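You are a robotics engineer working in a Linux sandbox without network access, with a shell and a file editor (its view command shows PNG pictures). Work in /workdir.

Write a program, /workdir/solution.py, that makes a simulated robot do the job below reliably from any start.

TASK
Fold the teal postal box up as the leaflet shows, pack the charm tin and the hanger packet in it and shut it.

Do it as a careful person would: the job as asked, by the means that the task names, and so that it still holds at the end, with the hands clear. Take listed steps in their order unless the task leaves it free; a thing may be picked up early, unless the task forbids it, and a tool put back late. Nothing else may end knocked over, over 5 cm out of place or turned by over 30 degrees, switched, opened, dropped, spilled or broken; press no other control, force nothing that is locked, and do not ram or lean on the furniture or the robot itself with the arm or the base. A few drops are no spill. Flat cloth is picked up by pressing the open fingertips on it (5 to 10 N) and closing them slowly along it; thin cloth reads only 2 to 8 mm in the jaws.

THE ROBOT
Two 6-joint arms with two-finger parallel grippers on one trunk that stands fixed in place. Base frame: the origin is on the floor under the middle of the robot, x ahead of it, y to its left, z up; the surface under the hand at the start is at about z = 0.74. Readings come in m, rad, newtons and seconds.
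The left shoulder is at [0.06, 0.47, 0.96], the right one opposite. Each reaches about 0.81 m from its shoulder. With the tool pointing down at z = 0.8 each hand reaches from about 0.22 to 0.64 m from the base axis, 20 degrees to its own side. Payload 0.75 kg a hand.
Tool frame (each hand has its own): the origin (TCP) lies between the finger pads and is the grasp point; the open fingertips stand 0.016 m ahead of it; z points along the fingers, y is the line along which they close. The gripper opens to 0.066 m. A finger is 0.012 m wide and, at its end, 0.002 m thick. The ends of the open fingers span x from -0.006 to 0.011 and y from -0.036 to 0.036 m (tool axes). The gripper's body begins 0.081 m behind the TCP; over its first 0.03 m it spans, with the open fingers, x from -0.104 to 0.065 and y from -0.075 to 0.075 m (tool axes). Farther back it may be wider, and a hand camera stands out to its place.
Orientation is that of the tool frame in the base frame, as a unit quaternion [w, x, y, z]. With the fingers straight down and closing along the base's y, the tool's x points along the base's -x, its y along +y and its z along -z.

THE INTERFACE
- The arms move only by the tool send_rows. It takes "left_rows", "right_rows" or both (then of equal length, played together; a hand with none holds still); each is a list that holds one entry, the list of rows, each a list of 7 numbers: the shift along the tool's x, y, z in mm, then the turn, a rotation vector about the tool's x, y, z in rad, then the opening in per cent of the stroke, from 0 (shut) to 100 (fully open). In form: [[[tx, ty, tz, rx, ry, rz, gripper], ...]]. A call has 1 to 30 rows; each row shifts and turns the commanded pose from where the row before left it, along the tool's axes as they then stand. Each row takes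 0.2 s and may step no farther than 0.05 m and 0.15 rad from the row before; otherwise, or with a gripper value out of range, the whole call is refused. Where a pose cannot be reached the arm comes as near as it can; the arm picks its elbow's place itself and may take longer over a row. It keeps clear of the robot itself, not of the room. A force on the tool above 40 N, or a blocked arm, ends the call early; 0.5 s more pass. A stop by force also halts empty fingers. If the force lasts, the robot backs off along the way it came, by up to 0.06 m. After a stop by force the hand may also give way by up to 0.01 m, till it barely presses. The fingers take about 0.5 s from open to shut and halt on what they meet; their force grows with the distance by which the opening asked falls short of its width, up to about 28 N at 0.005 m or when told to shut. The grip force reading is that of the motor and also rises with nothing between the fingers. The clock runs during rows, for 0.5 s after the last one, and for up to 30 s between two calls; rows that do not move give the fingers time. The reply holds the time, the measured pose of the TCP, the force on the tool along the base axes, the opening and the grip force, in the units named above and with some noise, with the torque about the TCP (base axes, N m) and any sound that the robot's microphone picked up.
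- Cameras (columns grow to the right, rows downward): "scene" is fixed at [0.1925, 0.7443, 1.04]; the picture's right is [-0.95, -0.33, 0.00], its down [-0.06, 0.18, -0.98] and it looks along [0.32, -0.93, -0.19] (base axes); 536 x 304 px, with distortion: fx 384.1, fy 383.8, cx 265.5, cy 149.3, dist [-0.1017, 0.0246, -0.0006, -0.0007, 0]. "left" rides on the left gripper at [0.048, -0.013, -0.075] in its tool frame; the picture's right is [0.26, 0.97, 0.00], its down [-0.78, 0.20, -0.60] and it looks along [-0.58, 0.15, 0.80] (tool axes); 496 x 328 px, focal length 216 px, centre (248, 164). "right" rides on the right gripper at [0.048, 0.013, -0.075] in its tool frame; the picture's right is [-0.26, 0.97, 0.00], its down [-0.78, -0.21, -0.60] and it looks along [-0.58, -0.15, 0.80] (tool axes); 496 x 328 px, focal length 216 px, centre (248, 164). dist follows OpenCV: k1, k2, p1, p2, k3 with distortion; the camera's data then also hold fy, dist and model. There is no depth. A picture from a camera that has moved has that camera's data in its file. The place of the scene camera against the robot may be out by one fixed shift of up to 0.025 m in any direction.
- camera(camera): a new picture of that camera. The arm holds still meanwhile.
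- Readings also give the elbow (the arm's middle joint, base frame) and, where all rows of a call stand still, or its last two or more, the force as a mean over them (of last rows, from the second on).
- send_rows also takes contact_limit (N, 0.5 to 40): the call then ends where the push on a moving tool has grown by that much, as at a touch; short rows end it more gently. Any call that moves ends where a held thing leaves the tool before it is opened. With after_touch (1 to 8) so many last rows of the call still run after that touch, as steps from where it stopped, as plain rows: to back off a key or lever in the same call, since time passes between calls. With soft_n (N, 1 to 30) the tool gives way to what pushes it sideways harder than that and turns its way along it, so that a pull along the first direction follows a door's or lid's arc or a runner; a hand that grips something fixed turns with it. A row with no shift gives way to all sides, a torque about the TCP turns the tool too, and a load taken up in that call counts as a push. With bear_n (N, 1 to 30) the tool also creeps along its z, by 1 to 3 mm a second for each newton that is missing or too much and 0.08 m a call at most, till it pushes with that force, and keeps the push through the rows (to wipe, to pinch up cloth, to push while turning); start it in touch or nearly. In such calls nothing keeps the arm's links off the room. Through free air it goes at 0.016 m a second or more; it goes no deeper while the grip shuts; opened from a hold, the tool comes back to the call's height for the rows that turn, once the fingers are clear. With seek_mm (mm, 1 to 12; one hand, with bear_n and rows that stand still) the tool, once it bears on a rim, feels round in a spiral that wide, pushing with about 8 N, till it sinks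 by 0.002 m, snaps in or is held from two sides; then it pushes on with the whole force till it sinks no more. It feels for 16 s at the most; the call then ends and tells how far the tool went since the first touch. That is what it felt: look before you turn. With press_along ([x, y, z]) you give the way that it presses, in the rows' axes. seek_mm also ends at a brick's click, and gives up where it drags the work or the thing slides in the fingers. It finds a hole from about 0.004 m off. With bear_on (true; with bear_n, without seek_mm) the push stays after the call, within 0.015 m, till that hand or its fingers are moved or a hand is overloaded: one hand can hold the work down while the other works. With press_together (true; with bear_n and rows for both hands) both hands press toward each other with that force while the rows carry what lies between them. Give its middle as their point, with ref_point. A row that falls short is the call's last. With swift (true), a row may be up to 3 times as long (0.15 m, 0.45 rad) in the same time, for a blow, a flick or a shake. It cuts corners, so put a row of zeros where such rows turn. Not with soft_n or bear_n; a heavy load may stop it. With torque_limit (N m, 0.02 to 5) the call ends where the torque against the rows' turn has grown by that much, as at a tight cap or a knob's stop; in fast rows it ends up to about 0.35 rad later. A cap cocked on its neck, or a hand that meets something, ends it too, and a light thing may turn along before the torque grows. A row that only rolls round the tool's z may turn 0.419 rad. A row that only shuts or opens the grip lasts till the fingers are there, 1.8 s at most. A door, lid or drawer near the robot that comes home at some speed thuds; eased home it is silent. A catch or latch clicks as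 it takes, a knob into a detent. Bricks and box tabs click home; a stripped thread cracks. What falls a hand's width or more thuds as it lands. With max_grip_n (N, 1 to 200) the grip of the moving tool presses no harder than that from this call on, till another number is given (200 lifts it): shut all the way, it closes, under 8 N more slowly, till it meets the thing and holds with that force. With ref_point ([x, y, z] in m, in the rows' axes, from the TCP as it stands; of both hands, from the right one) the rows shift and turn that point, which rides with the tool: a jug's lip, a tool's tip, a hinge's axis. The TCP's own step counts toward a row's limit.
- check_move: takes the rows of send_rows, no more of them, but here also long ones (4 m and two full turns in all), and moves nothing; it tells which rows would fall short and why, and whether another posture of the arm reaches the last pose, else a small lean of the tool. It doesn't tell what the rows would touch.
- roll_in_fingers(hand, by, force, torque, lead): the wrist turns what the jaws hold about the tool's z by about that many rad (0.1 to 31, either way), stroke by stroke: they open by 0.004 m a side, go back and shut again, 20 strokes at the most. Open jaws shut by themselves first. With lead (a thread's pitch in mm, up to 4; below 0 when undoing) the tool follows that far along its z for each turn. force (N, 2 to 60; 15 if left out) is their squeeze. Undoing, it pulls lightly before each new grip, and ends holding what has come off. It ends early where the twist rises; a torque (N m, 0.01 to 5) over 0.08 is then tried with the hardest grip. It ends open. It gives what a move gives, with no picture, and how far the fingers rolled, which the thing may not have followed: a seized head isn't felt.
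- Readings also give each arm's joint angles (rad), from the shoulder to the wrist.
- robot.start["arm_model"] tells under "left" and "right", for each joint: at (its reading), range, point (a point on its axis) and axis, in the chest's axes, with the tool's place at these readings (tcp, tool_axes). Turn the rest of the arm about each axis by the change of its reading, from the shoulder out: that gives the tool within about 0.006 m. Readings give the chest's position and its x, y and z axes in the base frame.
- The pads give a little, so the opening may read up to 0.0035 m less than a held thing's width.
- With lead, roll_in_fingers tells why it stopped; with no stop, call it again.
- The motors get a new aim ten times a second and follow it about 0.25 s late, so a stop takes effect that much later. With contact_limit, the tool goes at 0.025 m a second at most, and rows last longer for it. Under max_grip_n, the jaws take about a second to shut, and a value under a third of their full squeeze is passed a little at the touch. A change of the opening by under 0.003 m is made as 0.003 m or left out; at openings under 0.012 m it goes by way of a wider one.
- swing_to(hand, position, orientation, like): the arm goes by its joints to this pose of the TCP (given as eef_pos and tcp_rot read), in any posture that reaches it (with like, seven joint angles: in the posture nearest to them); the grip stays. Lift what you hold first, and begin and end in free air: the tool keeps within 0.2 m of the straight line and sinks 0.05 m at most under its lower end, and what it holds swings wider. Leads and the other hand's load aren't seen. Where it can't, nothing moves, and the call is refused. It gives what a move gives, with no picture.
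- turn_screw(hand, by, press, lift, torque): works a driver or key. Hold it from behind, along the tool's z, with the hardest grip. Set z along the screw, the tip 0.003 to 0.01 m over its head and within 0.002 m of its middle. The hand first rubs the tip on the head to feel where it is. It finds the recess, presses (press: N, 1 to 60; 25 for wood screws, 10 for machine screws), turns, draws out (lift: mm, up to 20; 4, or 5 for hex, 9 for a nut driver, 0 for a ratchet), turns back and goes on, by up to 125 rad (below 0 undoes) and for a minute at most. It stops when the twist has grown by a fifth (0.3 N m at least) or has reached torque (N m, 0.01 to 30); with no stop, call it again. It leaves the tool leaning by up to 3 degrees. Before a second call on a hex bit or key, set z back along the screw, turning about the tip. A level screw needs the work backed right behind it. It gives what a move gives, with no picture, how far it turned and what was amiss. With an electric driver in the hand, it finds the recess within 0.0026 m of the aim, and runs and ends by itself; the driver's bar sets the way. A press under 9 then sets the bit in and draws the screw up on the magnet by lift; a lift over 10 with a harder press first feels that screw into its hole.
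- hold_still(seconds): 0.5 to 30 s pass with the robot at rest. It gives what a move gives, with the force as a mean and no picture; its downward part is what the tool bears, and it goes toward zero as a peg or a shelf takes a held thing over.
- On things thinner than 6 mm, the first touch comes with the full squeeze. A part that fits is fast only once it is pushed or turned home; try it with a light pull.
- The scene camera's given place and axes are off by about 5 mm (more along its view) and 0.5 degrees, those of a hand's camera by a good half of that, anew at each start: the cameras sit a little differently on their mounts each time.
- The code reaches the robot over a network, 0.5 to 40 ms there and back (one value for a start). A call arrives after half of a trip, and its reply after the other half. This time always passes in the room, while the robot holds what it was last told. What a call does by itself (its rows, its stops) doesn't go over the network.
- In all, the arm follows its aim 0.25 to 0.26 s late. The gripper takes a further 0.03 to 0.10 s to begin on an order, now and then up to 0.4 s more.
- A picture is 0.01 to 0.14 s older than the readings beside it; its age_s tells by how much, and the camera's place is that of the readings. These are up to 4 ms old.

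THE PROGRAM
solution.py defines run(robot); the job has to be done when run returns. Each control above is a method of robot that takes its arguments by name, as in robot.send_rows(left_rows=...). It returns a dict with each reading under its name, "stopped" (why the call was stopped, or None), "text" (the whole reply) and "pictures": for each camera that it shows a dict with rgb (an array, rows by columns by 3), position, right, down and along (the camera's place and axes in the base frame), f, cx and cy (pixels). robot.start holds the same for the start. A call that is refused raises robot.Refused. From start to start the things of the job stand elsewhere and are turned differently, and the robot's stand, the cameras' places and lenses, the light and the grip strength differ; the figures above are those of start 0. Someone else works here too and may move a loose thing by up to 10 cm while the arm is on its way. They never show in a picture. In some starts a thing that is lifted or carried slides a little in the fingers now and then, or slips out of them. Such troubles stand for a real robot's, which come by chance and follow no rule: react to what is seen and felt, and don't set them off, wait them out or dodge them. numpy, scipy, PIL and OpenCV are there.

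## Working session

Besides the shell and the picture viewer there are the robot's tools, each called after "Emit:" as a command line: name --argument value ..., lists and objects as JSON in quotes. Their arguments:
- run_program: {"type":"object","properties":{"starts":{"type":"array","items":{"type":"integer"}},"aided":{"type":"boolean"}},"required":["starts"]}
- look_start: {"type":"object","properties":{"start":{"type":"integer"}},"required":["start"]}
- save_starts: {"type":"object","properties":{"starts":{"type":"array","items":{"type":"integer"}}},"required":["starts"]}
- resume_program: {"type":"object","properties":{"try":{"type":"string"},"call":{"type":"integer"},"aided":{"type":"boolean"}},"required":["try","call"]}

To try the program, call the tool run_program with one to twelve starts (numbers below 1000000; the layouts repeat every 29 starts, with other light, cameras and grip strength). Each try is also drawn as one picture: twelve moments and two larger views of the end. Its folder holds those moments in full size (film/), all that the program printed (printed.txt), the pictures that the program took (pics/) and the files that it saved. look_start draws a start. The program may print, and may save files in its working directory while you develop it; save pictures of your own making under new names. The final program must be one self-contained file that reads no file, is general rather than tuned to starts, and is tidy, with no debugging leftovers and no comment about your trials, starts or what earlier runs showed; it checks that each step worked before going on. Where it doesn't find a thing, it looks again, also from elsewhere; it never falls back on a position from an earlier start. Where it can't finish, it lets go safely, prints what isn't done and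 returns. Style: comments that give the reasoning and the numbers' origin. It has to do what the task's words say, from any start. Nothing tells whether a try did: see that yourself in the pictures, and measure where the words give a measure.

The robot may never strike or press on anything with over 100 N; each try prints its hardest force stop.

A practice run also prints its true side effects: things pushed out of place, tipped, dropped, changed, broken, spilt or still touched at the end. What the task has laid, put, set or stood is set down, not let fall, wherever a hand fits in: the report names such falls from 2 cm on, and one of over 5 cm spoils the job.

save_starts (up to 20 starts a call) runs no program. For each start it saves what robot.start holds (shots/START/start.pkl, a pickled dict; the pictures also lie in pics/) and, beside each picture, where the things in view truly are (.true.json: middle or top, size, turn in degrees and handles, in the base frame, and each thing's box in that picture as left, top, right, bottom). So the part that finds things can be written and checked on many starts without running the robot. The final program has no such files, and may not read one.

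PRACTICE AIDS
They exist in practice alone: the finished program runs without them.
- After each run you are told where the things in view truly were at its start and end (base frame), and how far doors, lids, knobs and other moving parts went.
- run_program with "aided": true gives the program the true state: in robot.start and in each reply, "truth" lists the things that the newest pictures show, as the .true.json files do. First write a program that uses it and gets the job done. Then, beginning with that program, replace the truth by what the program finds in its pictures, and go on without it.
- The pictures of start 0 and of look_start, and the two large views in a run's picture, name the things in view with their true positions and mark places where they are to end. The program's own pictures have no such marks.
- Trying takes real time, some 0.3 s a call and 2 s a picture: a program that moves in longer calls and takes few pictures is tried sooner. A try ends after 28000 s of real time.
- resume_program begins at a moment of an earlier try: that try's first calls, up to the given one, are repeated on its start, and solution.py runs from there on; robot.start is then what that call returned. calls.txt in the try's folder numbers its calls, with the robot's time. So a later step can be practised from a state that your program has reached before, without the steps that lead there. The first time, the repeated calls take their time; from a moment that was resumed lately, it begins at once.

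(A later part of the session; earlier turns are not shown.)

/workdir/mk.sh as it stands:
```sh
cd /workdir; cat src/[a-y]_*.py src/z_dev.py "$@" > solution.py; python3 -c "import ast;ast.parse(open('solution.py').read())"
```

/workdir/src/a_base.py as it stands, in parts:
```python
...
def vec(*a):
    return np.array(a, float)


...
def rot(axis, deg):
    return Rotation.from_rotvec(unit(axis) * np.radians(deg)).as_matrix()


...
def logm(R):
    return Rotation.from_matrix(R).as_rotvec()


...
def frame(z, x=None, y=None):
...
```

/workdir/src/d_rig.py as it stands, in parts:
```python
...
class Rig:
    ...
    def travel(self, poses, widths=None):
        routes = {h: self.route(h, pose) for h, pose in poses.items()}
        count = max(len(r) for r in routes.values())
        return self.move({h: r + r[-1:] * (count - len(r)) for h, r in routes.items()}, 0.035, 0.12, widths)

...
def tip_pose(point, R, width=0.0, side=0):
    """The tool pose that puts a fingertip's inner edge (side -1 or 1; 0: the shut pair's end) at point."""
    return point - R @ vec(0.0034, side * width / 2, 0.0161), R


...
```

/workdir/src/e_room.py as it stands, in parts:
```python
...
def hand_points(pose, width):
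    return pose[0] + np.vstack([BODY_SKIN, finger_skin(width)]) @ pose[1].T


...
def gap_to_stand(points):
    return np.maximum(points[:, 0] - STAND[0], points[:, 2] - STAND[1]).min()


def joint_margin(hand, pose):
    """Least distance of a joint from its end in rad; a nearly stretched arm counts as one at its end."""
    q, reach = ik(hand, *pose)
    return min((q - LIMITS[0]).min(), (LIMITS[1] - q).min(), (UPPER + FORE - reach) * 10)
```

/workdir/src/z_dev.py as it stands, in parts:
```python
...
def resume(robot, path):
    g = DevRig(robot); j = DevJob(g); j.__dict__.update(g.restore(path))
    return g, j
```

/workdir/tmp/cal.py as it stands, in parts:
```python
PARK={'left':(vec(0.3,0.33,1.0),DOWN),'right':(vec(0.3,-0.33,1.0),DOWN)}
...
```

```bash
cd /workdir && cat src/z_dev.py tmp/cal.py tmp/e.py tmp/vv.py
```

```text
import pickle, time
def draw(view, box, scale=2, name=None, gamma=0.8, crop=None):
    im = cv2.resize((255 * (view.rgb[..., ::-1] / 255.) ** gamma).astype('u1'), None, fx=scale, fy=scale, interpolation=cv2.INTER_CUBIC)
    if box is not None:
        fr = box.frames()
        Rs = np.array([f[0] for f in fr.values()])[EDGE_PANEL]; ts = np.array([f[1] for f in fr.values()])[EDGE_PANEL]
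        P = ts + np.einsum("nij,nj->ni", Rs, EDGE_POINT)
        vis = cast(fr, view.t, P - view.t)[1] > 1 - 0.006 / np.linalg.norm(P - view.t, axis=1)
        vis &= (P - view.t) @ view.R[:, 2] > 0.01
        for q in view.project(P[vis]): cv2.circle(im, tuple(np.clip((q + .5) * scale, -1e4, 1e4).astype(int)), 1, (0, 0, 255), -1)
    if name: cv2.imwrite(name, im)
    return im
TRUTH_NAMES = {'right side': 'sideR', 'left side': 'sideL', 'right front ear': 'fearR', 'left front ear': 'fearL', 'right back ear': 'bearR', 'left back ear': 'bearL',
  'front wall': 'front', 'wall top': 'top', 'inner wall': 'inner', 'back wall': 'back', 'lid': 'lid', 'lid flap': 'flap', 'right lid wing': 'wingR', 'left lid wing': 'wingL'}
def truth_box(truth, old=None):
    T = {t['name']: t for t in truth or []}
    b = T.get('teal postal box')
    box = old.copy() if old is not None else Box(0, 0, 0)
    if b:
        box.x[:2] = b['centre'][:2]; box.x[5] = np.radians(b['yaw']); box.tilt = b.get('tilt'); box.z = b['centre'][2]
    box.seen = []
    for k, n in TRUTH_NAMES.items():
        if 'teal postal box ' + k in T: box[n] = T['teal postal box ' + k]['now']; box.seen.append(n)
    return box
import os, copy
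np.set_printoptions(precision=1, suppress=True, linewidth=200)
class DevRig(Rig):
    """counts calls, keeps truth, saves checkpoints for resume_program"""
    def __init__(self, robot):
        self.n = 0; self.truth = robot.start.get('truth'); self.views = []; self.tb = None
        Rig.__init__(self, robot)
    def call(self, name, **args):
        self.n += 1
        r = getattr(self.robot, name)(**args)
        self.truth = r.get('truth', self.truth)
        if self.truth: self.tb = truth_box(self.truth, self.tb)
        if name != 'camera':
            ex = [l for l in r['text'].split('\n') if not l.startswith(('left_', 'right_', 'chest', 'time_s')) and 'joints allow' not in l and 'stops so far' not in l]
            if ex or r['stopped']: print('  #%d' % self.n, [e[:150] for e in ex])
        return r
    def look(self, camera):
        r = self.call("camera", camera=camera)
        rd = {k: v for k, v in self.reading.items() if k not in ('pictures', 'truth')}
        pickle.dump((camera, r['pictures'][camera], rd, self.eyes.x.copy(), None if self.tb is None else self.tb.x), open('v%04d.pkl' % self.n, 'wb'))
        v = View(camera, r['pictures'][camera], self.reading); v.n = self.n
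        return v
    def checkpoint(self, tag, **extra):
        d = {k: v for k, v in self.__dict__.items() if k not in ('robot', 'reading', 'views')}
        pickle.dump((plain(d), plain(extra)), open('ck_%s.pkl' % tag, 'wb'))
        print('CHECKPOINT', tag, 'call', self.n)
    def restore(self, path):
        d, extra = pickle.load(open('/workdir/runs/' + path, 'rb'))
        self.__dict__.update(unplain(d))
        for a in self.arms.values():
            for k, v in Arm(a.hand).__dict__.items(): a.__dict__.setdefault(k, v)
        return unplain(extra)
def plain(o):
    if isinstance(o, dict): return {k: plain(v) for k, v in o.items()}
    if isinstance(o, (list, tuple)): return type(o)(plain(v) for v in o)
    if type(o).__name__ in globals() and hasattr(o, '__dict__') and not isinstance(o, type): return {'__cls__': type(o).__name__, 'd': plain(o.__dict__)}
    return o
def unplain(o):
    if isinstance(o, dict):
        if '__cls__' in o:
            x = object.__new__(globals()[o['__cls__']]); x.__dict__.update(unplain(o['d'])); return x
        return {k: unplain(v) for k, v in o.items()}
    if isinstance(o, (list, tuple)): return type(o)(unplain(v) for v in o)
    return o
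class DevJob(Job):
    def note(self, tag, hands=HANDS):
        g = self.rig; out = '%-7s#%d' % (tag, g.n)
        for h in hands:
            f = np.array(g.reading[h + '_force']); A = rz(self.box.x[5]) * [self.flip, 1, 1]
            out += ' %s %s e%s F%s' % ('F' if h == self.front_hand else 'L', self.local(tip_of(g.pose(h))), g.error(h) @ A * 1e3, (f @ A).round().astype(int))
        print(out)
    def observe(self, cameras, *a, **k):
        b = Job.observe(self, cameras, *a, **k)
        print('  seen #%d' % self.rig.n, b, 'm%.2f' % b.match, '| true', self.rig.tb, getattr(self.rig.tb, 'tilt', ''))
        return b
    def peek(self, tag, cams=('scene',)):
        for c in cams: self.rig.look(c)
        print('  %s #%d true' % (tag, self.rig.n), self.rig.tb, getattr(self.rig.tb, 'tilt', ''))
    def save(self, tag):
        self.rig.checkpoint(tag, **{k: v for k, v in self.__dict__.items() if k != 'rig'})
def resume(robot, path):
    g = DevRig(robot); j = DevJob(g); j.__dict__.update(g.restore(path))
    return g, j
PARK={'left':(vec(0.3,0.33,1.0),DOWN),'right':(vec(0.3,-0.33,1.0),DOWN)}
def devcal(g):
    tb=truth_box(g.truth)
    c=tb.at(0,30,0)
    rng=np.random.default_rng(0)
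    g.move(PARK);vs=[]
    for h in HANDS:
        s=-SIGN[h];k=0;own=[]
        while k<8:
            z=unit(vec(rng.uniform(-0.4,0.6),-s*rng.uniform(-0.1,0.9),-1))
            R=frame(z,x=rot(Z,-s*rng.uniform(-20,110))@-X)
            tgt=c+vec(*rng.uniform(-0.06,0.06,2),0)
            p=tgt-R@unit(vec(-0.25,0,1))*rng.uniform(0.16,0.28)-R@vec(0.048,0,-0.075)
            q,d=ik(h,p,R)
            if d>0.575 or p[2]<0.82 or q[4]>2.0 or q[4]<0.4 or p[0]<0.25 or p[0]>0.45 or abs(q[5])>2.7: continue
            k+=1
            g.move({h:(p,R)},widths={h:0.035 if k in (3,4) else 0.066},rows=3);own.append(g.look(h))
        g.move({h:PARK[h]})
        g.eyes.fit_mount(h,own[:5]);vs+=own
    vs.append(g.look('scene'))
    b=g.eyes.fit(vs,tb,spread(.01,3),reaches=(25,18,12,8,5,3,2,2),learn=True)
    print(b,b.match,tb,[v.matched*10//v.expected for v in vs])
    for h in HANDS: g.arms[h].aim=g.eyes.true_pose(h,*fk(h,g.arms[h].q),g.arms[h].q)
    return b
def lean(b,u,v,w,x=None,y=None):
    return frame(b.dir(u,v,w),x=None if x is None else b.dir(*x),y=None if y is None else b.dir(*y))
def rep(g,b,h,tag='',side=0):
    print('%-8s#%d'%(tag,g.n),h[0],'tip',b.local(tip_of(g.pose(h),g.width(h),side)),'err',g.error(h)@rz(b.x[5])*1e3,'F',np.array(g.reading[h+'_force'])@rz(b.x[5]),g.tb,getattr(g.tb,'tilt',''))
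def touch(g,b,h,u,v,R,width=0,side=0,z0=8):
    g.move({h:tip_pose(b.at(u,v,z0),R,width,side)},step=0.006);g.settle(h,tries=2)
    z=z0;last=None
    while z>-4:
        z-=1.5
        g.move({h:tip_pose(b.at(u,v,z),R,width,side)})
        now=b.local(tip_of(g.pose(h),g.width(h),side))[2]
        if last is not None and last-now<0.4 and now-z>1.0: break
        last=now
    return now
def refind(j):
    g=j.rig;v=g.look('scene');g.eyes.mask(v)
    s,b=search_blank(v,j.box,0.04,range(-24,25,3));j.box=b
    j.observe(['left','right','scene'],0.01,3)
def run(robot):
    g,j=resume(robot,'018_start10/ck_slid.pkl')
    refind(j)
    j.slide(Box(0.385,0.04,np.pi),{j.front_hand:(-95,-72),j.lid_hand:(87,150)})
    print(j.box)
    refind(j)
    j.save('slid')
"""vv.py run n1 n2 ... [-c cols] [-s scale] [-crop x0 y0 x1 y1] [-m] [-g gamma]: montage of saved views (with -m the model drawn)"""
import sys,pickle; sys.path.insert(0,'/workdir')
from solution import *
import glob
a=sys.argv[1:]
def opt(k,n,d):
    if k in a:
        i=a.index(k);v=[float(x) for x in a[i+1:i+1+n]];del a[i:i+1+n];return v if n!=1 else v[0]
    return d
cols=int(opt('-c',1,2));sc=opt('-s',1,1.3);crop=opt('-crop',4,None);m=opt('-m',0,None) is not None;gm=opt('-g',1,0.7)
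d=glob.glob('/workdir/runs/%03d_*'%int(a[0]))[0] if a[0].isdigit() else '/workdir/runs/'+a[0]
ims=[]
for n in a[1:]:
    cam,pic,rd,ex,tb=pickle.load(open(d+'/v%04d.pkl'%int(n),'rb'))[:5]
    v=View(cam,pic,rd);E=Eyes();E.x=ex;E.place(v);b=None
    if m and tb is not None: b=Box(0,0,0);b.x=tb
    im=draw(v,b,sc,gamma=gm)
    if crop: im=im[int(crop[1]*sc):int(crop[3]*sc),int(crop[0]*sc):int(crop[2]*sc)].copy()
    cv2.putText(im,n+cam[0],(3,14),0,0.5,(0,255,255),1);ims.append(im)
H=max(i.shape[0] for i in ims);W=max(i.shape[1] for i in ims)
out=np.zeros((H*((len(ims)+cols-1)//cols),W*min(cols,len(ims)),3),'u1')
for k,i in enumerate(ims): out[k//cols*H:,k%cols*W:][:i.shape[0],:i.shape[1]]=i
cv2.imwrite('/workdir/tmp/m.png',out)
```

```bash
cd /workdir && ls runs pics start0/pics shots/10 shots/10/pics && cat shots/10/pics/*scene*.true.json | head -c 3500
```

```text
pics:

runs:
003_start0
004_start1
005_start10
005_start2
005_start6
006_start2
007_start10
007_start2
008_start10
009_start10
010_start10
011_start10
012_start10
013_start10
014_start10
015_start10
016_start10
017_start10
018_start10
019_start10

shots/10:
pics
start.pkl

shots/10/pics:
000_left.json
000_left.png
000_left.true.json
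000_right.json
000_right.png
000_right.true.json
000_scene.json
000_scene.png
000_scene.true.json

start0/pics:
000_left.json
000_left.png
000_right.json
000_right.png
000_scene.json
000_scene.png
{"time_s": 0.0, "things": [{"name": "teal postal box", "centre": [0.332, -0.012, 0.741], "size": [0.153, 0.108, 0.003], "yaw": -106.0, "tilt": 0, "foot_top_z": [0.74, 0.743], "box": [270, 161, 341, 202]}, {"name": "charm tin", "centre": [0.35, 0.272, 0.748], "size": [0.05, 0.05, 0.017], "yaw": -37.0, "tilt": 0, "foot_top_z": [0.74, 0.757], "box": [234, 236, 262, 262]}, {"name": "teal postal box inside", "top": [0.333, -0.012, 0.743], "size": [0.126, 0.071], "yaw": -106.0}, {"name": "hanger packet", "centre": [0.331, -0.245, 0.748], "size": [0.053, 0.036, 0.017], "yaw": -1.0, "tilt": 0, "foot_top_z": [0.74, 0.757], "box": [322, 133, 343, 146]}, {"name": "teal postal box left side", "centre": [0.358, 0.081, 0.741], "moves": "turns", "axis": [0.96, -0.27, 0.0], "pivot": [0.352, 0.062, 0.741], "now": 0.0, "shut_open": [90.0, 0.0], "box": [260, 185, 306, 209]}, {"name": "teal postal box left front ear", "centre": [0.285, 0.101, 0.741], "handles": [[0.266, 0.098, 0.741]], "moves": "turns", "axis": [0.27, 0.96, 0.0], "pivot": [0.309, 0.095, 0.741], "now": -0.0, "shut_open": [90.0, 0.0], "box": [298, 201, 325, 216]}, {"name": "teal postal box right back ear", "centre": [0.376, -0.124, 0.741], "handles": [[0.393, -0.124, 0.741]], "moves": "turns", "axis": [-0.27, -0.96, 0.0], "pivot": [0.354, -0.119, 0.741], "now": 0.0, "shut_open": [90.0, 0.0], "box": [294, 152, 315, 161]}, {"name": "teal postal box left back ear", "centre": [0.428, 0.061, 0.741], "handles": [[0.441, 0.049, 0.741]], "moves": "turns", "axis": [-0.27, -0.96, 0.0], "pivot": [0.406, 0.068, 0.741], "now": 0.0, "shut_open":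 [90.0, 0.0], "box": [249, 179, 270, 192]}, {"name": "teal postal box right lid wing", "centre": [0.448, -0.133, 0.741], "handles": [[0.454, -0.144, 0.741]], "moves": "turns", "axis": [-0.96, 0.27, 0.0], "pivot": [0.449, -0.119, 0.741], "now": 0.0, "shut_open": [90.0, 0.0], "box": [269, 145, 293, 156]}, {"name": "teal postal box front wall", "centre": [0.261, 0.008, 0.741], "moves": "turns", "axis": [0.27, 0.96, 0.0], "pivot": [0.28, 0.003, 0.741], "now": -0.0, "shut_open": [90.0, 0.0], "box": [308, 174, 357, 208]}, {"name": "teal postal box right side", "centre": [0.306, -0.104, 0.741], "moves": "turns", "axis": [-0.96, 0.27, 0.0], "pivot": [0.311, -0.085, 0.741], "now": 0.0, "shut_open": [90.0, 0.0], "box": [307, 155, 349, 174]}, {"name": "teal postal box wall top", "centre": [0.239, 0.014, 0.741], "moves": "turns", "axis": [0.27, 0.96, 0.0], "pivot": [0.242, 0.013, 0.741], "now": -0.0, "shut_open": [90.0, 0.0], "box": [324, 180, 358, 209]}, {"name": "teal postal box inner wall", "centre": [0.217, 0.02, 0.741], "handles": [[0.206, 0.023, 0.741]], "moves": "turns", "axis": [0.27, 0.96, 0.0], "pivot": [0.235, 0.015, 0.741], "now": 0.0, "shut_open": [90.0, 0.0], "box": [326, 180, 367, 215]}, {"name": "teal postal box back wall", "centre": [0.403, -0.032, 0.741], "moves": "turns", "axis": [-0.27, -0.96, 0.0], "pivot": [0.384, -0.026, 0.741], "now": -0.0, "shut_open": [90.0, 0.0], "box": [258, 156, 306, 185]}, {"name": "teal postal box lid", "centre": [0.469, -0.05, 0.741], "moves": "turns", "axis": [-0.27, -0.96, 0.0], "pivot": [0.421, -0.037, 0.741], "now": -0.0, "shut_open": [90.0, 0.0], "box": [231, 147, 293, 179]}, {"name": "teal postal box left lid wing", "centre": [0.494, 0.032, 0.741], "handles": [[0.505, 0.039, 0.741]], "moves": "turns", "axis": [0.96, -0.27, 0.0],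 "pivot": [0.488, 0.019, 0.741], "now": 0.0, "shut_open": [90.0, 0.0], "box": [227, 167, 257, 18
```

View /workdir/start0/pics/000_scene.png

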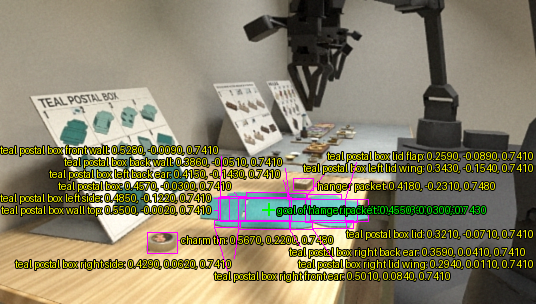

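```bash
cd /workdir && ls runs/015_start10 runs/019_start10 | head -40; for r in 014 015 017; do echo == $r; ls runs/${r}_start10/*.py 2>/dev/null; done; cat tmp/e1.py tmp/e2.py tmp/e3.py; cat runs/015_start10/printed.txt | cut -c1-220 | tail -40
```

```text
runs/015_start10:
calls.txt
ck_up.pkl
film
film.png
pics
printed.txt
solution.py
v0082.pkl
v0084.pkl
v0086.pkl
v0088.pkl
v0090.pkl
v0092.pkl
v0094.pkl
v0096.pkl
v0098.pkl
v0100.pkl
v0103.pkl
v0105.pkl
v0107.pkl
v0110.pkl
v0112.pkl
v0114.pkl
v0117.pkl
v0119.pkl
v0121.pkl
v0122.pkl
v0123.pkl

runs/019_start10:
calls.txt
ck_slid.pkl
film
film.png
pics
printed.txt
solution.py
v0060.pkl
v0061.pkl
== 014
runs/014_start10/solution.py
== 015
runs/015_start10/solution.py
== 017
runs/017_start10/solution.py
def run(robot):
    g=Rig(robot)
    T={t['name']:t for t in g.truth}
    c=np.array(T['teal postal box']['centre']); a=np.radians(T['teal postal box']['yaw'])
    c=c+0.04*vec(-np.sin(a),np.cos(a),0)
    rng=np.random.default_rng(0)
    g.move({'left':(vec(0.3,0.35,1.05),DOWN),'right':(vec(0.3,-0.35,1.05),DOWN)})
    for h in HANDS:
        s=-SIGN[h]
        k=0
        while k<22:
            z=unit(vec(rng.uniform(-0.4,0.6),-s*rng.uniform(-0.1,0.9),-1))
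            R=frame(z,x=rot(Z,-s*rng.uniform(-20,110))@-X)
            tgt=c+vec(*rng.uniform(-0.06,0.06,2),0)
            look=R@unit(vec(-0.25,0,1))
            p=tgt-look*rng.uniform(0.16,0.33)-R@vec(0.048,0,-0.075)
            q,d=ik(h,p,R)
            if d>0.585 or p[2]<0.83 or q[4]>2.1 or q[4]<0.4 or p[0]<0.25 or p[0]>0.45 or abs(q[5])>2.8: continue
            k+=1
            g.move({h:(p,R)})
            g.look(h)
        for op in [100,75,50,25,0,100]:
            g.move({h:g.cmd[h]},grips={h:op},n=4); g.look(h)
        g.move({h:(vec(0.3,s*0.35,1.05),DOWN)})
    g.look('scene')
    g.save()
def run(robot):
    import os
    print(os.getcwd(), os.path.exists('/workdir/NOTES.md'))
    g=Rig(robot)
    g.move({'left':(vec(0.3,0.25,1.0),DOWN),'right':(vec(0.33,-0.2,0.9),DOWN)})
    Rl=frame(vec(0,-1,-0.36),x=-Z)
    g.move({'left':(vec(0.33,0.05,0.93),frame(vec(0,-1,-0.7),x=-Z))})
    g.move({'left':(vec(0.33,-0.08,0.93),Rl),'right':(vec(0.33,-0.2,0.86),DOWN)})
    for op in [100,0]:
      for a in ([0,45,90,135,180] if op else [180,135,90,45,0]):
        g.move({'right':(vec(0.33,-0.2,0.86),rot(Z,a)@DOWN)},grips={'right':op},n=4)
        g.look('left')
    g.look('scene')
    g.save()
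def run(robot):
    g=Rig(robot)
    R0={'left':frame(vec(0.1,-0.5,-1),x=vec(-0.3,1,0)),'right':frame(vec(0.1,0.5,-1),x=vec(-0.3,-1,0))}
    g.move({'left':(vec(0.35,0.12,0.83),R0['left']),'right':(vec(0.35,-0.12,0.83),R0['right'])})
    q0={h:ik(h,*g.cmd[h])[0] for h in HANDS}
    tri=np.r_[np.arange(1,13),np.arange(11,-13,-1),np.arange(-11,1)]
    for d in [vec(1,0,0,0,0,0),vec(0,1,-1,0,0,0),vec(0,0,0,1,1,1)]:
        for k in tri:
            g.play({h:[fk(h,q0[h]+d*k*0.0035)] for h in HANDS})
    for i in range(5): 
        g.last=robot.hold_still(seconds=2);g.rec('move',g.last,hands=[])
    g.save()
out #82 [121.3   2.    2.1] [ 0.7  1.8 -0.1] [ 7.2 -3.2  8.8] side 5.6 [-4.4 -5.   1.4] 0
in #84 [108.7   4.4   2.4] [4.1 4.5 0.8] [18.1 -4.6 14. ] side 6.5 [-4.4 -5.   1.4] 0
up10 #86 [108.1   4.5   3.4] [ 3.9  4.5 -2.9] [ 3.   2.2 -6.9] side 9.1 [-4.4 -5.   1.4] 0
up20 #88 [107.3   4.3   8.1] [ 4.3  4.4 -3.6] [ 2.3  2.3 -8. ] side 16.3 [-4.4 -5.   1.4] 0
up30 #90 [106.    4.4  11.8] [ 5.1  4.5 -4.9] [ 1.7  3.6 -6.4] side 22.0 [-4.4 -5.   1.4] 0
up40 #92 [103.4   4.7  16.7] [ 5.8  4.8 -4.5] [ 3.1  2.  -7.9] side 30.1 [-4.4 -5.   1.4] 0
up50 #94 [100.7   4.7  20.8] [ 7.   4.9 -4.5] [ 5.3  1.4 -5.6] side 37.9 [-4.4 -5.   1.4] 0
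up60 #96 [94.3  4.7 25.4] [ 5.3  4.7 -3. ] [ 3.8  1.7 -6.8] side 50.4 [-4.4 -5.   1.4] 0
free #98 [119.8   2.5  11.7] [-1.9  2.2  2.2] [-8.4  4.1 -8.3] side 24.3 [-4.4 -5.   1.4] 0
wait #100 [119.8   2.5  11.7] [-1.9  2.2  2.2] [-8.4  4.1 -8.3] side 24.3 [-4.4 -5.   1.4] 0
push80 #103 [82.6  2.  29.3] [ 4.2  2.  -2.9] [13.6 -3.2  7.1] side 71.0 [-4.4 -5.   1.4] 0
free #105 [124.4   2.7  11.2] [-2.4  2.5  2.7] [-8.3  3.2 -8.6] side 33.8 [-4.4 -5.   1.4] 0
wait #107 [124.4   2.7  11.2] [-2.4  2.5  2.7] [-8.3  3.2 -8.6] side 33.8 [-4.4 -5.   1.4] 0
push100 #110 [70.5  2.1 30.6] [ 3.5  2.2 -1.7] [13.5 -2.7  6.7] side 95.7 [-4.4 -5.   1.4] 0
free #112 [123.6   3.   16.3] [-2.2  2.7  2.4] [-9.7  3.9 -8.4] side 47.0 [-4.4 -5.   1.4] 0
wait #114 [123.6   3.   16.3] [-2.2  2.7  2.4] [-9.7  3.9 -8.4] side 47.0 [-4.4 -5.   1.4] 0
push120 #117 [60.2  2.8 26.5] [ 3.5  2.8 -2. ] [11.8 -2.7  7.7] side 118.6 [-4.4 -5.   1.4] 0
free #119 [118.9   2.6  28.7] [-2.5  2.4  3. ] [-9.2  4.2 -7.8] side 59.2 [-4.4 -5.   1.4] 0
wait #121 [118.9   2.6  28.7] [-2.5  2.4  3. ] [-9.2  4.2 -7.8] side 59.2 [-4.4 -5.   1.4] 0
CHECKPOINT up call 123
```

```bash
cd /workdir && cat runs/014_start10/printed.txt | cut -c1-200 | tail -30; cat runs/019_start10/printed.txt | cut -c1-250 | tail -20; cat runs/019_start10/calls.txt | tail -5
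```

```text
push    #45 l tip [ 8.3 15.1  5.5] err [-1.4  0.1 -0.3] F [ 3.1  1.8 14.6] (0.3310 -0.0100 -106.0)  0
touch   #55 r tip [122.2   1.4   0.9] err [-1.   1.3  3.5] F [ 5.1 -0.9 11.1] (0.3310 -0.0100 -106.0)  0
CHECKPOINT hold call 55
in #57 [116.9   2.5   1.2] [4.8 2.7 0.2] [14.7 -4.   9.2] side 0.0 [-2.5 -4.5  1.4] 0
load #59 [112.7   2.8   1.2] [0.4 2.9 0.4] [18.6 -3.7  7. ] side -0.0 [-2.5 -4.5  1.4] 0
up5 #61 [111.7   2.5   2.4] [-0.5  2.5 -1.5] [ -5.6   4.8 -10.4] side 1.7 [-3.4 -4.7  1.4] 0
up10 #63 [111.6   2.6   5.4] [-0.2  2.7 -1.7] [ -6.7   4.8 -10.4] side 6.2 [-3.4 -4.7  1.4] 0
up15 #65 [111.4   2.7   7.9] [ 0.3  2.7 -2.2] [ -5.8   4.4 -10.6] side 10.3 [-4.4 -5.   1.4] 0
up20 #67 [110.8   2.6  10.1] [ 0.6  2.6 -2.9] [ -6.7   5.  -10.6] side 13.3 [-4.4 -5.   1.4] 0
up25 #69 [109.8   2.6  12.8] [ 0.7  2.7 -3.2] [ -5.9   5.  -10.4] side 17.8 [-4.4 -5.   1.4] 0
up30 #71 [109.4   2.6  15.2] [ 1.8  2.7 -3.5] [-6.3  5.1 -9.1] side 21.2 [-4.4 -5.   1.4] 0
up40 #73 [96.9  0.1 27.5] [-5.8 -0.   3.7] [-10.3   4.9  -6.8] side 5.6 [-4.4 -5.   1.4] 0
up50 #75 [94.4 -1.3 31. ] [-4.1 -1.4  2.7] [-12.9   3.7  -6.2] side 5.6 [-4.4 -5.   1.4] 0
up60 #77 [90.8 -0.3 33.6] [-2.6 -0.5  1.7] [-10.7   3.3  -7. ] side 5.6 [-4.4 -5.   1.4] 0
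up70 #79 [85.3 -0.3 37. ] [-2.5 -0.4  2.3] [-10.5   3.3  -7.5] side 5.6 [-4.4 -5.   1.4] 0
CHECKPOINT up call 79
free #81 [121.1   0.4  29.9] [-1.8  0.3  1.6] [-10.8   5.2  -6.6] side 5.6 [-4.4 -5.   1.4] 0
wait #83 [121.1   0.4  29.9] [-1.8  0.3  1.6] [-10.8   5.2  -6.6] side 5.6 [-4.4 -5.   1.4] 0
  seen #63 (0.3594 0.0252 -158.4)  m0.97 | true (0.3570 0.0270 -158.0)  0
  #65 ["left hand out of reach, approached as far as the arm can: row 4 (row 4: the arm would meet the robot's body; short by 0.007 m and 0.0 rad)"]
  #66 ["left hand out of reach, approached as far as the arm can: row 1 (row 1: the arm would meet the robot's body; short by 0.016 m and 0.017 rad)"]
  #67 ["left hand out of reach, approached as far as the arm can: row 1 (row 1: the arm would meet the robot's body; short by 0.01 m and 0.017 rad)"]
slide  #72 F [-92.3 -82.4  16.9] e[ 2.7 -8.7 -9.5] F[ 3  9 -8] L [ 85.  149.1   5.9] e[-1.4 -1.2  0.1] F[14 -8  3]
slide  #73 F [-93.5 -82.5  17.9] e[ 1.6 -8.9 -8.5] F[ 5  8 -8] L [ 85.7 149.5   6.2] e[-0.7 -0.6  0.4] F[13 -9  2]
(0.3864 0.0448 -181.4) 
  seen #81 (0.3461 0.0097 -164.1)  m0.92 | true (0.3440 0.0120 -164.0)  0
CHECKPOINT slid call 81
77 98.2 s send_rows
78 98.2 s camera
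79 98.2 s camera
80 98.3 s camera
81 98.3 s camera
```

```bash
cd /workdir && for r in 014 015 017; do echo == $r; awk '/^def run\(robot\)/{f=1} f' runs/${r}_start10/solution.py; done; cat runs/019_start10/calls.txt | head -5
```

```text
== 014
def run(robot):
    g=DevRig(robot)
    b=g.restore('008_start10/ck_cal.pkl')['b']
    L,Rr=g.arms['left'],g.arms['right']
    RL=lean(b,0.9,0,-1,x=(0,-1,0))
    g.move({'left':tip_pose(b.at(10,15,40),RL)},widths={'left':0})
    zl=touch(g,b,'left',10,15,RL,z0=11)
    L.push=-Z*22+b.dir(1,0,0)*3
    g.move({'left':tip_pose(b.at(10,15,zl),RL)},rows=3);rep(g,b,'left','push')
    RR=lambda deg:lean(b,-np.tan(np.radians(deg)),0,-1,x=(0,-1,0))
    side=1 if (RR(5)[:,1]@b.dir(1,0,0))>0 else -1
    W=0.04
    g.move({'right':tip_pose(b.at(123,0,40),RR(8),W,side)},widths={'right':W})
    W=g.width('right')
    zr=touch(g,b,'right',123,0,RR(8),W,side);rep(g,b,'right','touch',side)
    g.checkpoint('hold',b=b,zl=zl,zr=zr)
    def P(th,r=39,deg=8): return tip_pose(b.at(75.5+r*np.cos(np.radians(th)),0,zr+r*np.sin(np.radians(th))),RR(deg),W,side)
    def say(tag):
        g.look('right');print(tag,'#%d'%g.n,b.local(tip_of(g.pose('right'),g.width('right'),side)),g.error('right')@rz(b.x[5])*1e3,np.array(g.reading['right_force'])@rz(b.x[5]),'side %.1f'%g.tb['sideR'],b.local(g.tb.x[:3]),g.tb.tilt)
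    g.move({'right':P(0,36)},step=0.003);say('in')
    Rr.push=b.dir(-1,0,0)*9;L.push=-Z*22+b.dir(1,0,0)*6
    g.move({'right':P(0,36),'left':L.aim},rows=2);say('load')
    for th in [5,10,15,20,25,30,40,50,60,70]:
        a=np.radians(th)
        Rr.push=b.dir(-np.cos(a),0,-np.sin(a))*9*min(1,(80-th)/50)+b.dir(-np.sin(a),0,np.cos(a))*min(2,th/10)
        g.move({'right':P(th,36,8+th*0.3)},step=0.004);say('up%d'%th)
    Rr.push=0*Z
    g.checkpoint('up',b=b,zl=zl,zr=zr)
    g.move({'right':[P(45,40,26),P(30,55,26)]},step=0.005);say('free')
    g.call('hold_still',seconds=5);say('wait')
    if g.tb['sideR']<12: return
    for top in (90,110,130):
        th0=max(g.tb['sideR']-15,8)
        g.move({'right':[P(th0,55,26),P(th0,32,26)]},step=0.01)
        g.move({'right':[P(t,32,26) for t in np.linspace(th0,top,8)]},step=0.01);say('push%d'%top)
        g.move({'right':[P(t,32,26) for t in np.linspace(top,th0,8)]+[P(th0,55,26)]},step=0.01);say('free')
        g.call('hold_still',seconds=5);say('wait')
== 015
def run(robot):
    g=DevRig(robot)
    e=g.restore('014_start10/ck_up.pkl');b,zl,zr=e['b'],e['zl'],e['zr']
    L,Rr=g.arms['left'],g.arms['right']
    RR=lambda deg:lean(b,-np.tan(np.radians(deg)),0,-1,x=(0,-1,0))
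    side=1 if (RR(5)[:,1]@b.dir(1,0,0))>0 else -1
    W=g.width('right')
    L.push=-Z*15+b.dir(1,0,0)*2
    def P(th,r=39,deg=8): return tip_pose(b.at(72.5+r*np.cos(np.radians(th)),0,zr+r*np.sin(np.radians(th))),RR(deg),W,side)
    def say(tag):
        g.look('right');print(tag,'#%d'%g.n,b.local(tip_of(g.pose('right'),g.width('right'),side)),g.error('right')@rz(b.x[5])*1e3,np.array(g.reading['right_force'])@rz(b.x[5]),'side %.1f'%g.tb['sideR'],b.local(g.tb.x[:3]),g.tb.tilt)
    g.move({'right':P(30,55,35),'left':L.aim});g.move({'right':P(1.5,48,35)},step=0.005);say('out')
    g.move({'right':P(1.5,32,35)},step=0.003);say('in')
    for th in [10,20,30,40,50,60]:
        g.move({'right':P(th,32,35)},step=0.004);say('up%d'%th)
    g.move({'right':[P(20,32,35),P(10,50,35)]},step=0.005);say('free')
    g.call('hold_still',seconds=5);say('wait')
    if g.tb['sideR']<12: return
    for top in (80,100,120):
        th0=max(g.tb['sideR']-20,8)
        g.move({'right':[P(th0,55,35),P(th0,32,35)]},step=0.01)
        g.move({'right':[P(t,32,35) for t in np.linspace(th0,top,8)]},step=0.01);say('push%d'%top)
        g.move({'right':[P(t,32,35) for t in np.linspace(top,th0,8)]+[P(th0,55,35)]},step=0.01);say('free')
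        g.call('hold_still',seconds=20);say('wait')
    g.look('scene');g.look('left')
    g.checkpoint('up',**e)
== 017
def run(robot):
    g=DevRig(robot)
    b=g.restore('008_start10/ck_cal.pkl')['b']
    j=Job(g);j.box=b
    h='left';arm=g.arms[h]
    R=frame(-Z,x=rot(Z,100)@X*-1) if 0 else frame(-Z,x=vec(-0.5,-0.5,0))
    p=b.at(0,10,2.8)
    g.travel({h:tip_pose(p+Z*0.05,R)},{h:0.066})
    j.press(h,p,R,0.066,10);rep(g,b,h)
    p0,R0=arm.aim
    for k in range(1,7):
        g.move({h:(p0+vec(0.04,0.05,0)*k/6,rot(Z,-74*k/6)@R0)},0.004,0.05);g.look(h);rep(g,b,h)
    g.move({h:(p0+vec(0.04,0.09,0),rot(Z,-74)@R0)},0.004,0.05);g.look(h);rep(g,b,h)
    j.release(h);g.look(h);rep(g,b,h)
1 2.3 s send_rows
2 5.7 s send_rows
3 5.7 s camera
4 9.4 s send_rows
5 9.4 s camera
```

```bash
cd /workdir && cat > tmp/e.py <<'E'
import re
def run(robot):
    g,j=resume(robot,'019_start10/ck_slid.pkl')
    h='left';out=[]
    def row(a,b): return [float(v) for v in (*(a[1].T@(b[0]-a[0])*1000),*logm(a[1].T@b[1]),0)]
    g.travel({'right':PARK['right']})
    first=True
    for y in (0.0,0.12,0.25):
      for la,lv in ((0,0),(0,30),(25,25),(-20,20),(0,55)):
        for cam in (0,45,90,135,180,-135):
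            R=frame(-vec(np.tan(np.radians(la)),np.tan(np.radians(lv)),1),x=rot(Z,cam)@X)
            A=tip_pose(vec(0.33,y,0.745),R);B=tip_pose(vec(0.13,y,0.745),R)
            if joint_margin(h,A)<0.05: continue
            r=robot.check_move(left_rows=[[row(g.arms[h].command,A),row(A,B)]])
            if first: print(r['text'][:600]);first=False
            m=re.findall(r"row 2[^\n]*",r['text'])
            s=re.findall(r"short by ([0-9.]+) m",m[0]) if m else []
            if s and 'body' in m[0] and 'row 1' not in r['text']:
                x=0.13+float(s[0]);P=hand_points(tip_pose(vec(x,y,0.745),R),0)
                out.append((y,la,lv,cam,x,gap_to_stand(P)))
            else: out.append((y,la,lv,cam,np.nan,np.nan))
    pickle.dump(out,open('guard.pkl','wb'))
    for o in out:
        if o[4]==o[4]: print('%.2f %d %d %d x%.3f gap%.3f'%o,end=' | ')
E
sh mk.sh tmp/cal.py tmp/e.py
```

```text
(no output)
```

Emit:
resume_program --try "019_start10" --call 81 --aided true

```text
start 10: the program ran to its end; ended at 102 s after 89 calls; force stops 0; side effects: none; picture: runs/020_start10/film.png
truly, at the start (base frame, m): teal postal box middle [0.332, -0.012, 0.741], turned -106.0 degrees; charm tin middle [0.35, 0.272, 0.748], turned -37.0 degrees; teal postal box inside top [0.333, -0.012, 0.743], turned -106.0 degrees; hanger packet middle [0.331, -0.245, 0.748], turned -1.0 degrees; teal postal box left side middle [0.358, 0.081, 0.741], turned to 0.0 degrees (shut 90.0, open 0.0); teal postal box left front ear middle [0.285, 0.101, 0.741], turned to -0.0 degrees (shut 90.0, open 0.0); teal postal box right back ear middle [0.376, -0.124, 0.741], turned to 0.0 degrees (shut 90.0, open 0.0); teal postal box left back ear middle [0.428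, 0.061, 0.741], turned to 0.0 degrees (shut 90.0, open 0.0); teal postal box right lid wing middle [0.448, -0.133, 0.741], turned to 0.0 degrees (shut 90.0, open 0.0); teal postal box front wall middle [0.261, 0.008, 0.741], turned to -0.0 degrees (shut 90.0, open 0.0); teal postal box right side middle [0.306, -0.104, 0.741], turned to 0.0 degrees (shut 90.0, open 0.0); teal postal box wall top middle [0.239, 0.014, 0.741], turned to -0.0 degrees (shut 90.0, open 0.0); teal postal box inner wall middle [0.217, 0.02, 0.741], turned to 0.0 degrees (shut 90.0, open 0.0); teal postal box back wall middle [0.403, -0.032, 0.741], turned to -0.0 degrees (shut 90.0, open 0.0); teal postal box lid middle [0.469, -0.05, 0.741], turned to -0.0 degrees (shut 90.0, open 0.0); teal postal box left lid wing middle [0.494, 0.032, 0.741], turned to 0.0 degrees (shut 90.0, open 0.0)
truly, at the end (base frame, m): teal postal box middle [0.344, 0.012, 0.742], turned -164.0 degrees; charm tin middle [0.35, 0.272, 0.748], turned -37.0 degrees; teal postal box inside top [0.345, 0.011, 0.743], turned -164.0 degrees; hanger packet middle [0.331, -0.245, 0.748], turned -1.0 degrees; teal postal box inner wall middle [0.311, 0.127, 0.742], turned to -0.0 degrees (shut 90.0, open 0.0); teal postal box wall top middle [0.318, 0.105, 0.742], turned to 0.1 degrees (shut 90.0, open 0.0); teal postal box front wall middle [0.324, 0.083, 0.741], turned to 0.0 degrees (shut 90.0, open 0.0); teal postal box right front ear middle [0.231, 0.058, 0.742], turned to 0.0 degrees (shut 90.0, open 0.0); teal postal box left front ear middle [0.416, 0.111, 0.742], turned to 0.0 degrees (shut 90.0, open 0.0); teal postal box right side middle [0.252, -0.014, 0.742], turned to 0.0 degrees (shut 90.0, open 0.0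); teal postal box left side middle [0.437, 0.039, 0.742], turned to 0.0 degrees (shut 90.0, open 0.0); teal postal box back wall middle [0.365, -0.059, 0.742], turned to -0.0 degrees (shut 90.0, open 0.0); teal postal box right back ear middle [0.273, -0.085, 0.742], turned to 0.0 degrees (shut 90.0, open 0.0); teal postal box left back ear middle [0.457, -0.031, 0.742], turned to 0.0 degrees (shut 90.0, open 0.0); teal postal box lid middle [0.384, -0.125, 0.741], turned to 0.0 degrees (shut 90.0, open 0.0); glass cabochon middle [0.35, -0.5, 0.758], turned -90.0 degrees
truly, parts that move: teal postal box left side turns from 90 (shut) to 0 (open) degrees: 0 at the start, 0 to 0 on the way, 0 at the end; teal postal box left front ear turns from 90 (shut) to 0 (open) degrees: -0 at the start, -0 to -0 on the way, 0 at the end; teal postal box right back ear turns from 90 (shut) to 0 (open) degrees: 0 at the start, 0 to 0 on the way, 0 at the end; teal postal box left back ear turns from 90 (shut) to 0 (open) degrees: 0 at the start, 0 to 0 on the way, 0 at the end; teal postal box right lid wing turns from 90 (shut) to 0 (open) degrees: 0 at the start, 0 to 0.1 on the way, 0.1 at the end; teal postal box front wall turns from 90 (shut) to 0 (open) degrees: -0 at the start, -0 to -0 on the way, 0 at the end; teal postal box right side turns from 90 (shut) to 0 (open) degrees: 0 at the start, 0 to 0 on the way, 0 at the end; teal postal box wall top turns from 90 (shut) to 0 (open) degrees: -0 at the start, -0 to 0.1 on the way, 0.1 at the end
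left hand would fall short: row 2 (row 2: the arm would meet the robot's body; short by 0.078 m and 0.0 rad; no clear posture reaches the last pose from here)
0.00 0 0 0 x0.208 gap0.016 | 0.00 0 0 45 x0.216 gap0.000 | 0.00 0 0 90 x0.204 gap0.000 | 0.00 0 0 135 x0.223 gap-0.005 | 0.00 0 0 180 x0.229 gap0.002 | 0.00 0 0 -135 x0.211 gap-0.006 | 0.00 0 30 0 x0.282 gap0.010 | 0.00 0 30 45 x0.246 gap0.011 | 0.00 0 30 90 x0.252 gap0.012 | 0.00 0 30 135 x0.235 gap0.005 | 0.00 0 30 180 x0.235 gap0.008 | 0.00 0 30 -135 x0.236 gap0.006 | 0.00 25 25 0 x0.181 gap0.012 | 0.00 25 25 45 x0.207 gap0.008 | 0.00 25 25 90 x0.181 gap0.001 | 0.00 25 25 135 x0.189 gap-0.003 | 0.00 25 25 180 x0.177 gap-0.010 | 0.00 25 25 -135 x0.203 gap0.008 | 0.00 -20 20 45 x0.278 gap-0.001 | 0.00 -20 20 90 x0.286 gap0.007 | 0.00 -20 20 135 x0.271 gap0.005 | 0.00 -20 20 180 x0.267 gap0.006 | 0.00 -20 20 -135 x0.269 gap0.001 | 0.00 0 55 90 x0.252 gap0.012 | 0.00 0 55 135 x0.236 gap0.004 | 0.00 0 55 180 x0.239 gap0.012 | 0.00 0 55 -135 x0.224 gap-0.008 | 0.12 0 0 0 x0.208 gap0.016 | 0.12 0 0 45 x0.241 gap0.004 | 0.12 0 0 90 x0.249 gap0.009 | 0.12 0 0 135 x0.233 gap0.000 | 0.12 0 0 180 x0.230 gap0.003 | 0.12 0 0 -135 x0.211 gap-0.006 | 0.12 0 30 45 x0.246 gap0.011 | 0.12 0 30 90 x0.252 gap0.012 | 0.12 0 30 135 x0.235 gap0.005 | 0.12 0 30 180 x0.236 gap0.009 | 0.12 0 30 -135 x0.236 gap0.006 | 0.12 25 25 45 x0.208 gap0.009 | 0.12 25 25 90 x0.184 gap0.004 | 0.12 25 25 135 x0.189 gap-0.003 | 0.12 25 25 180 x0.177 gap-0.010 | 0.12 25 25 -135 x0.203 gap0.008 | 0.12 -20 20 45 x0.278 gap-0.001 | 0.12 -20 20 90 x0.288 gap0.008 | 0.12 -20 20 135 x0.271 gap0.005 | 0.12 -20 20 180 x0.267 gap0.006 | 0.12 0 55 90 x0.252 gap0.012 | 0.12 0 55 135 x0.237 gap0.005 | 0.12 0 55 180 x0.239 gap0.012 | 0.12 0 55 -135 x0.224 gap-0.008 |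 0.25 0 0 0 x0.209 gap0.017 | 0.25 0 0 45 x0.244 gap0.007 | 0.25 0 0 90 x0.251 gap0.011 | 0.25 0 0 135 x0.236 gap0.003 | 0.25 0 0 180 x0.231 gap0.004 | 0.25 0 0 -135 x0.238 gap0.005 | 0.25 0 30 90 x0.252 gap0.012 | 0.25 0 30 135 x0.235 gap0.005 | 0.25 0 30 180 x0.236 gap0.009 | 0.25 0 30 -135 x0.236 gap0.006 | 0.25 25 25 45 x0.208 gap0.009 | 0.25 25 25 90 x0.186 gap0.005 | 0.25 25 25 135 x0.190 gap-0.002 | 0.25 25 25 180 x0.177 gap-0.010 | 0.25 25 25 -135 x0.203 gap0.008 | 0.25 0 55 135 x0.237 gap0.005 | 0.25 0 55 180 x0.239 gap0.012 | 0.25 0 55 -135 x0.224 gap-0.008 |
```

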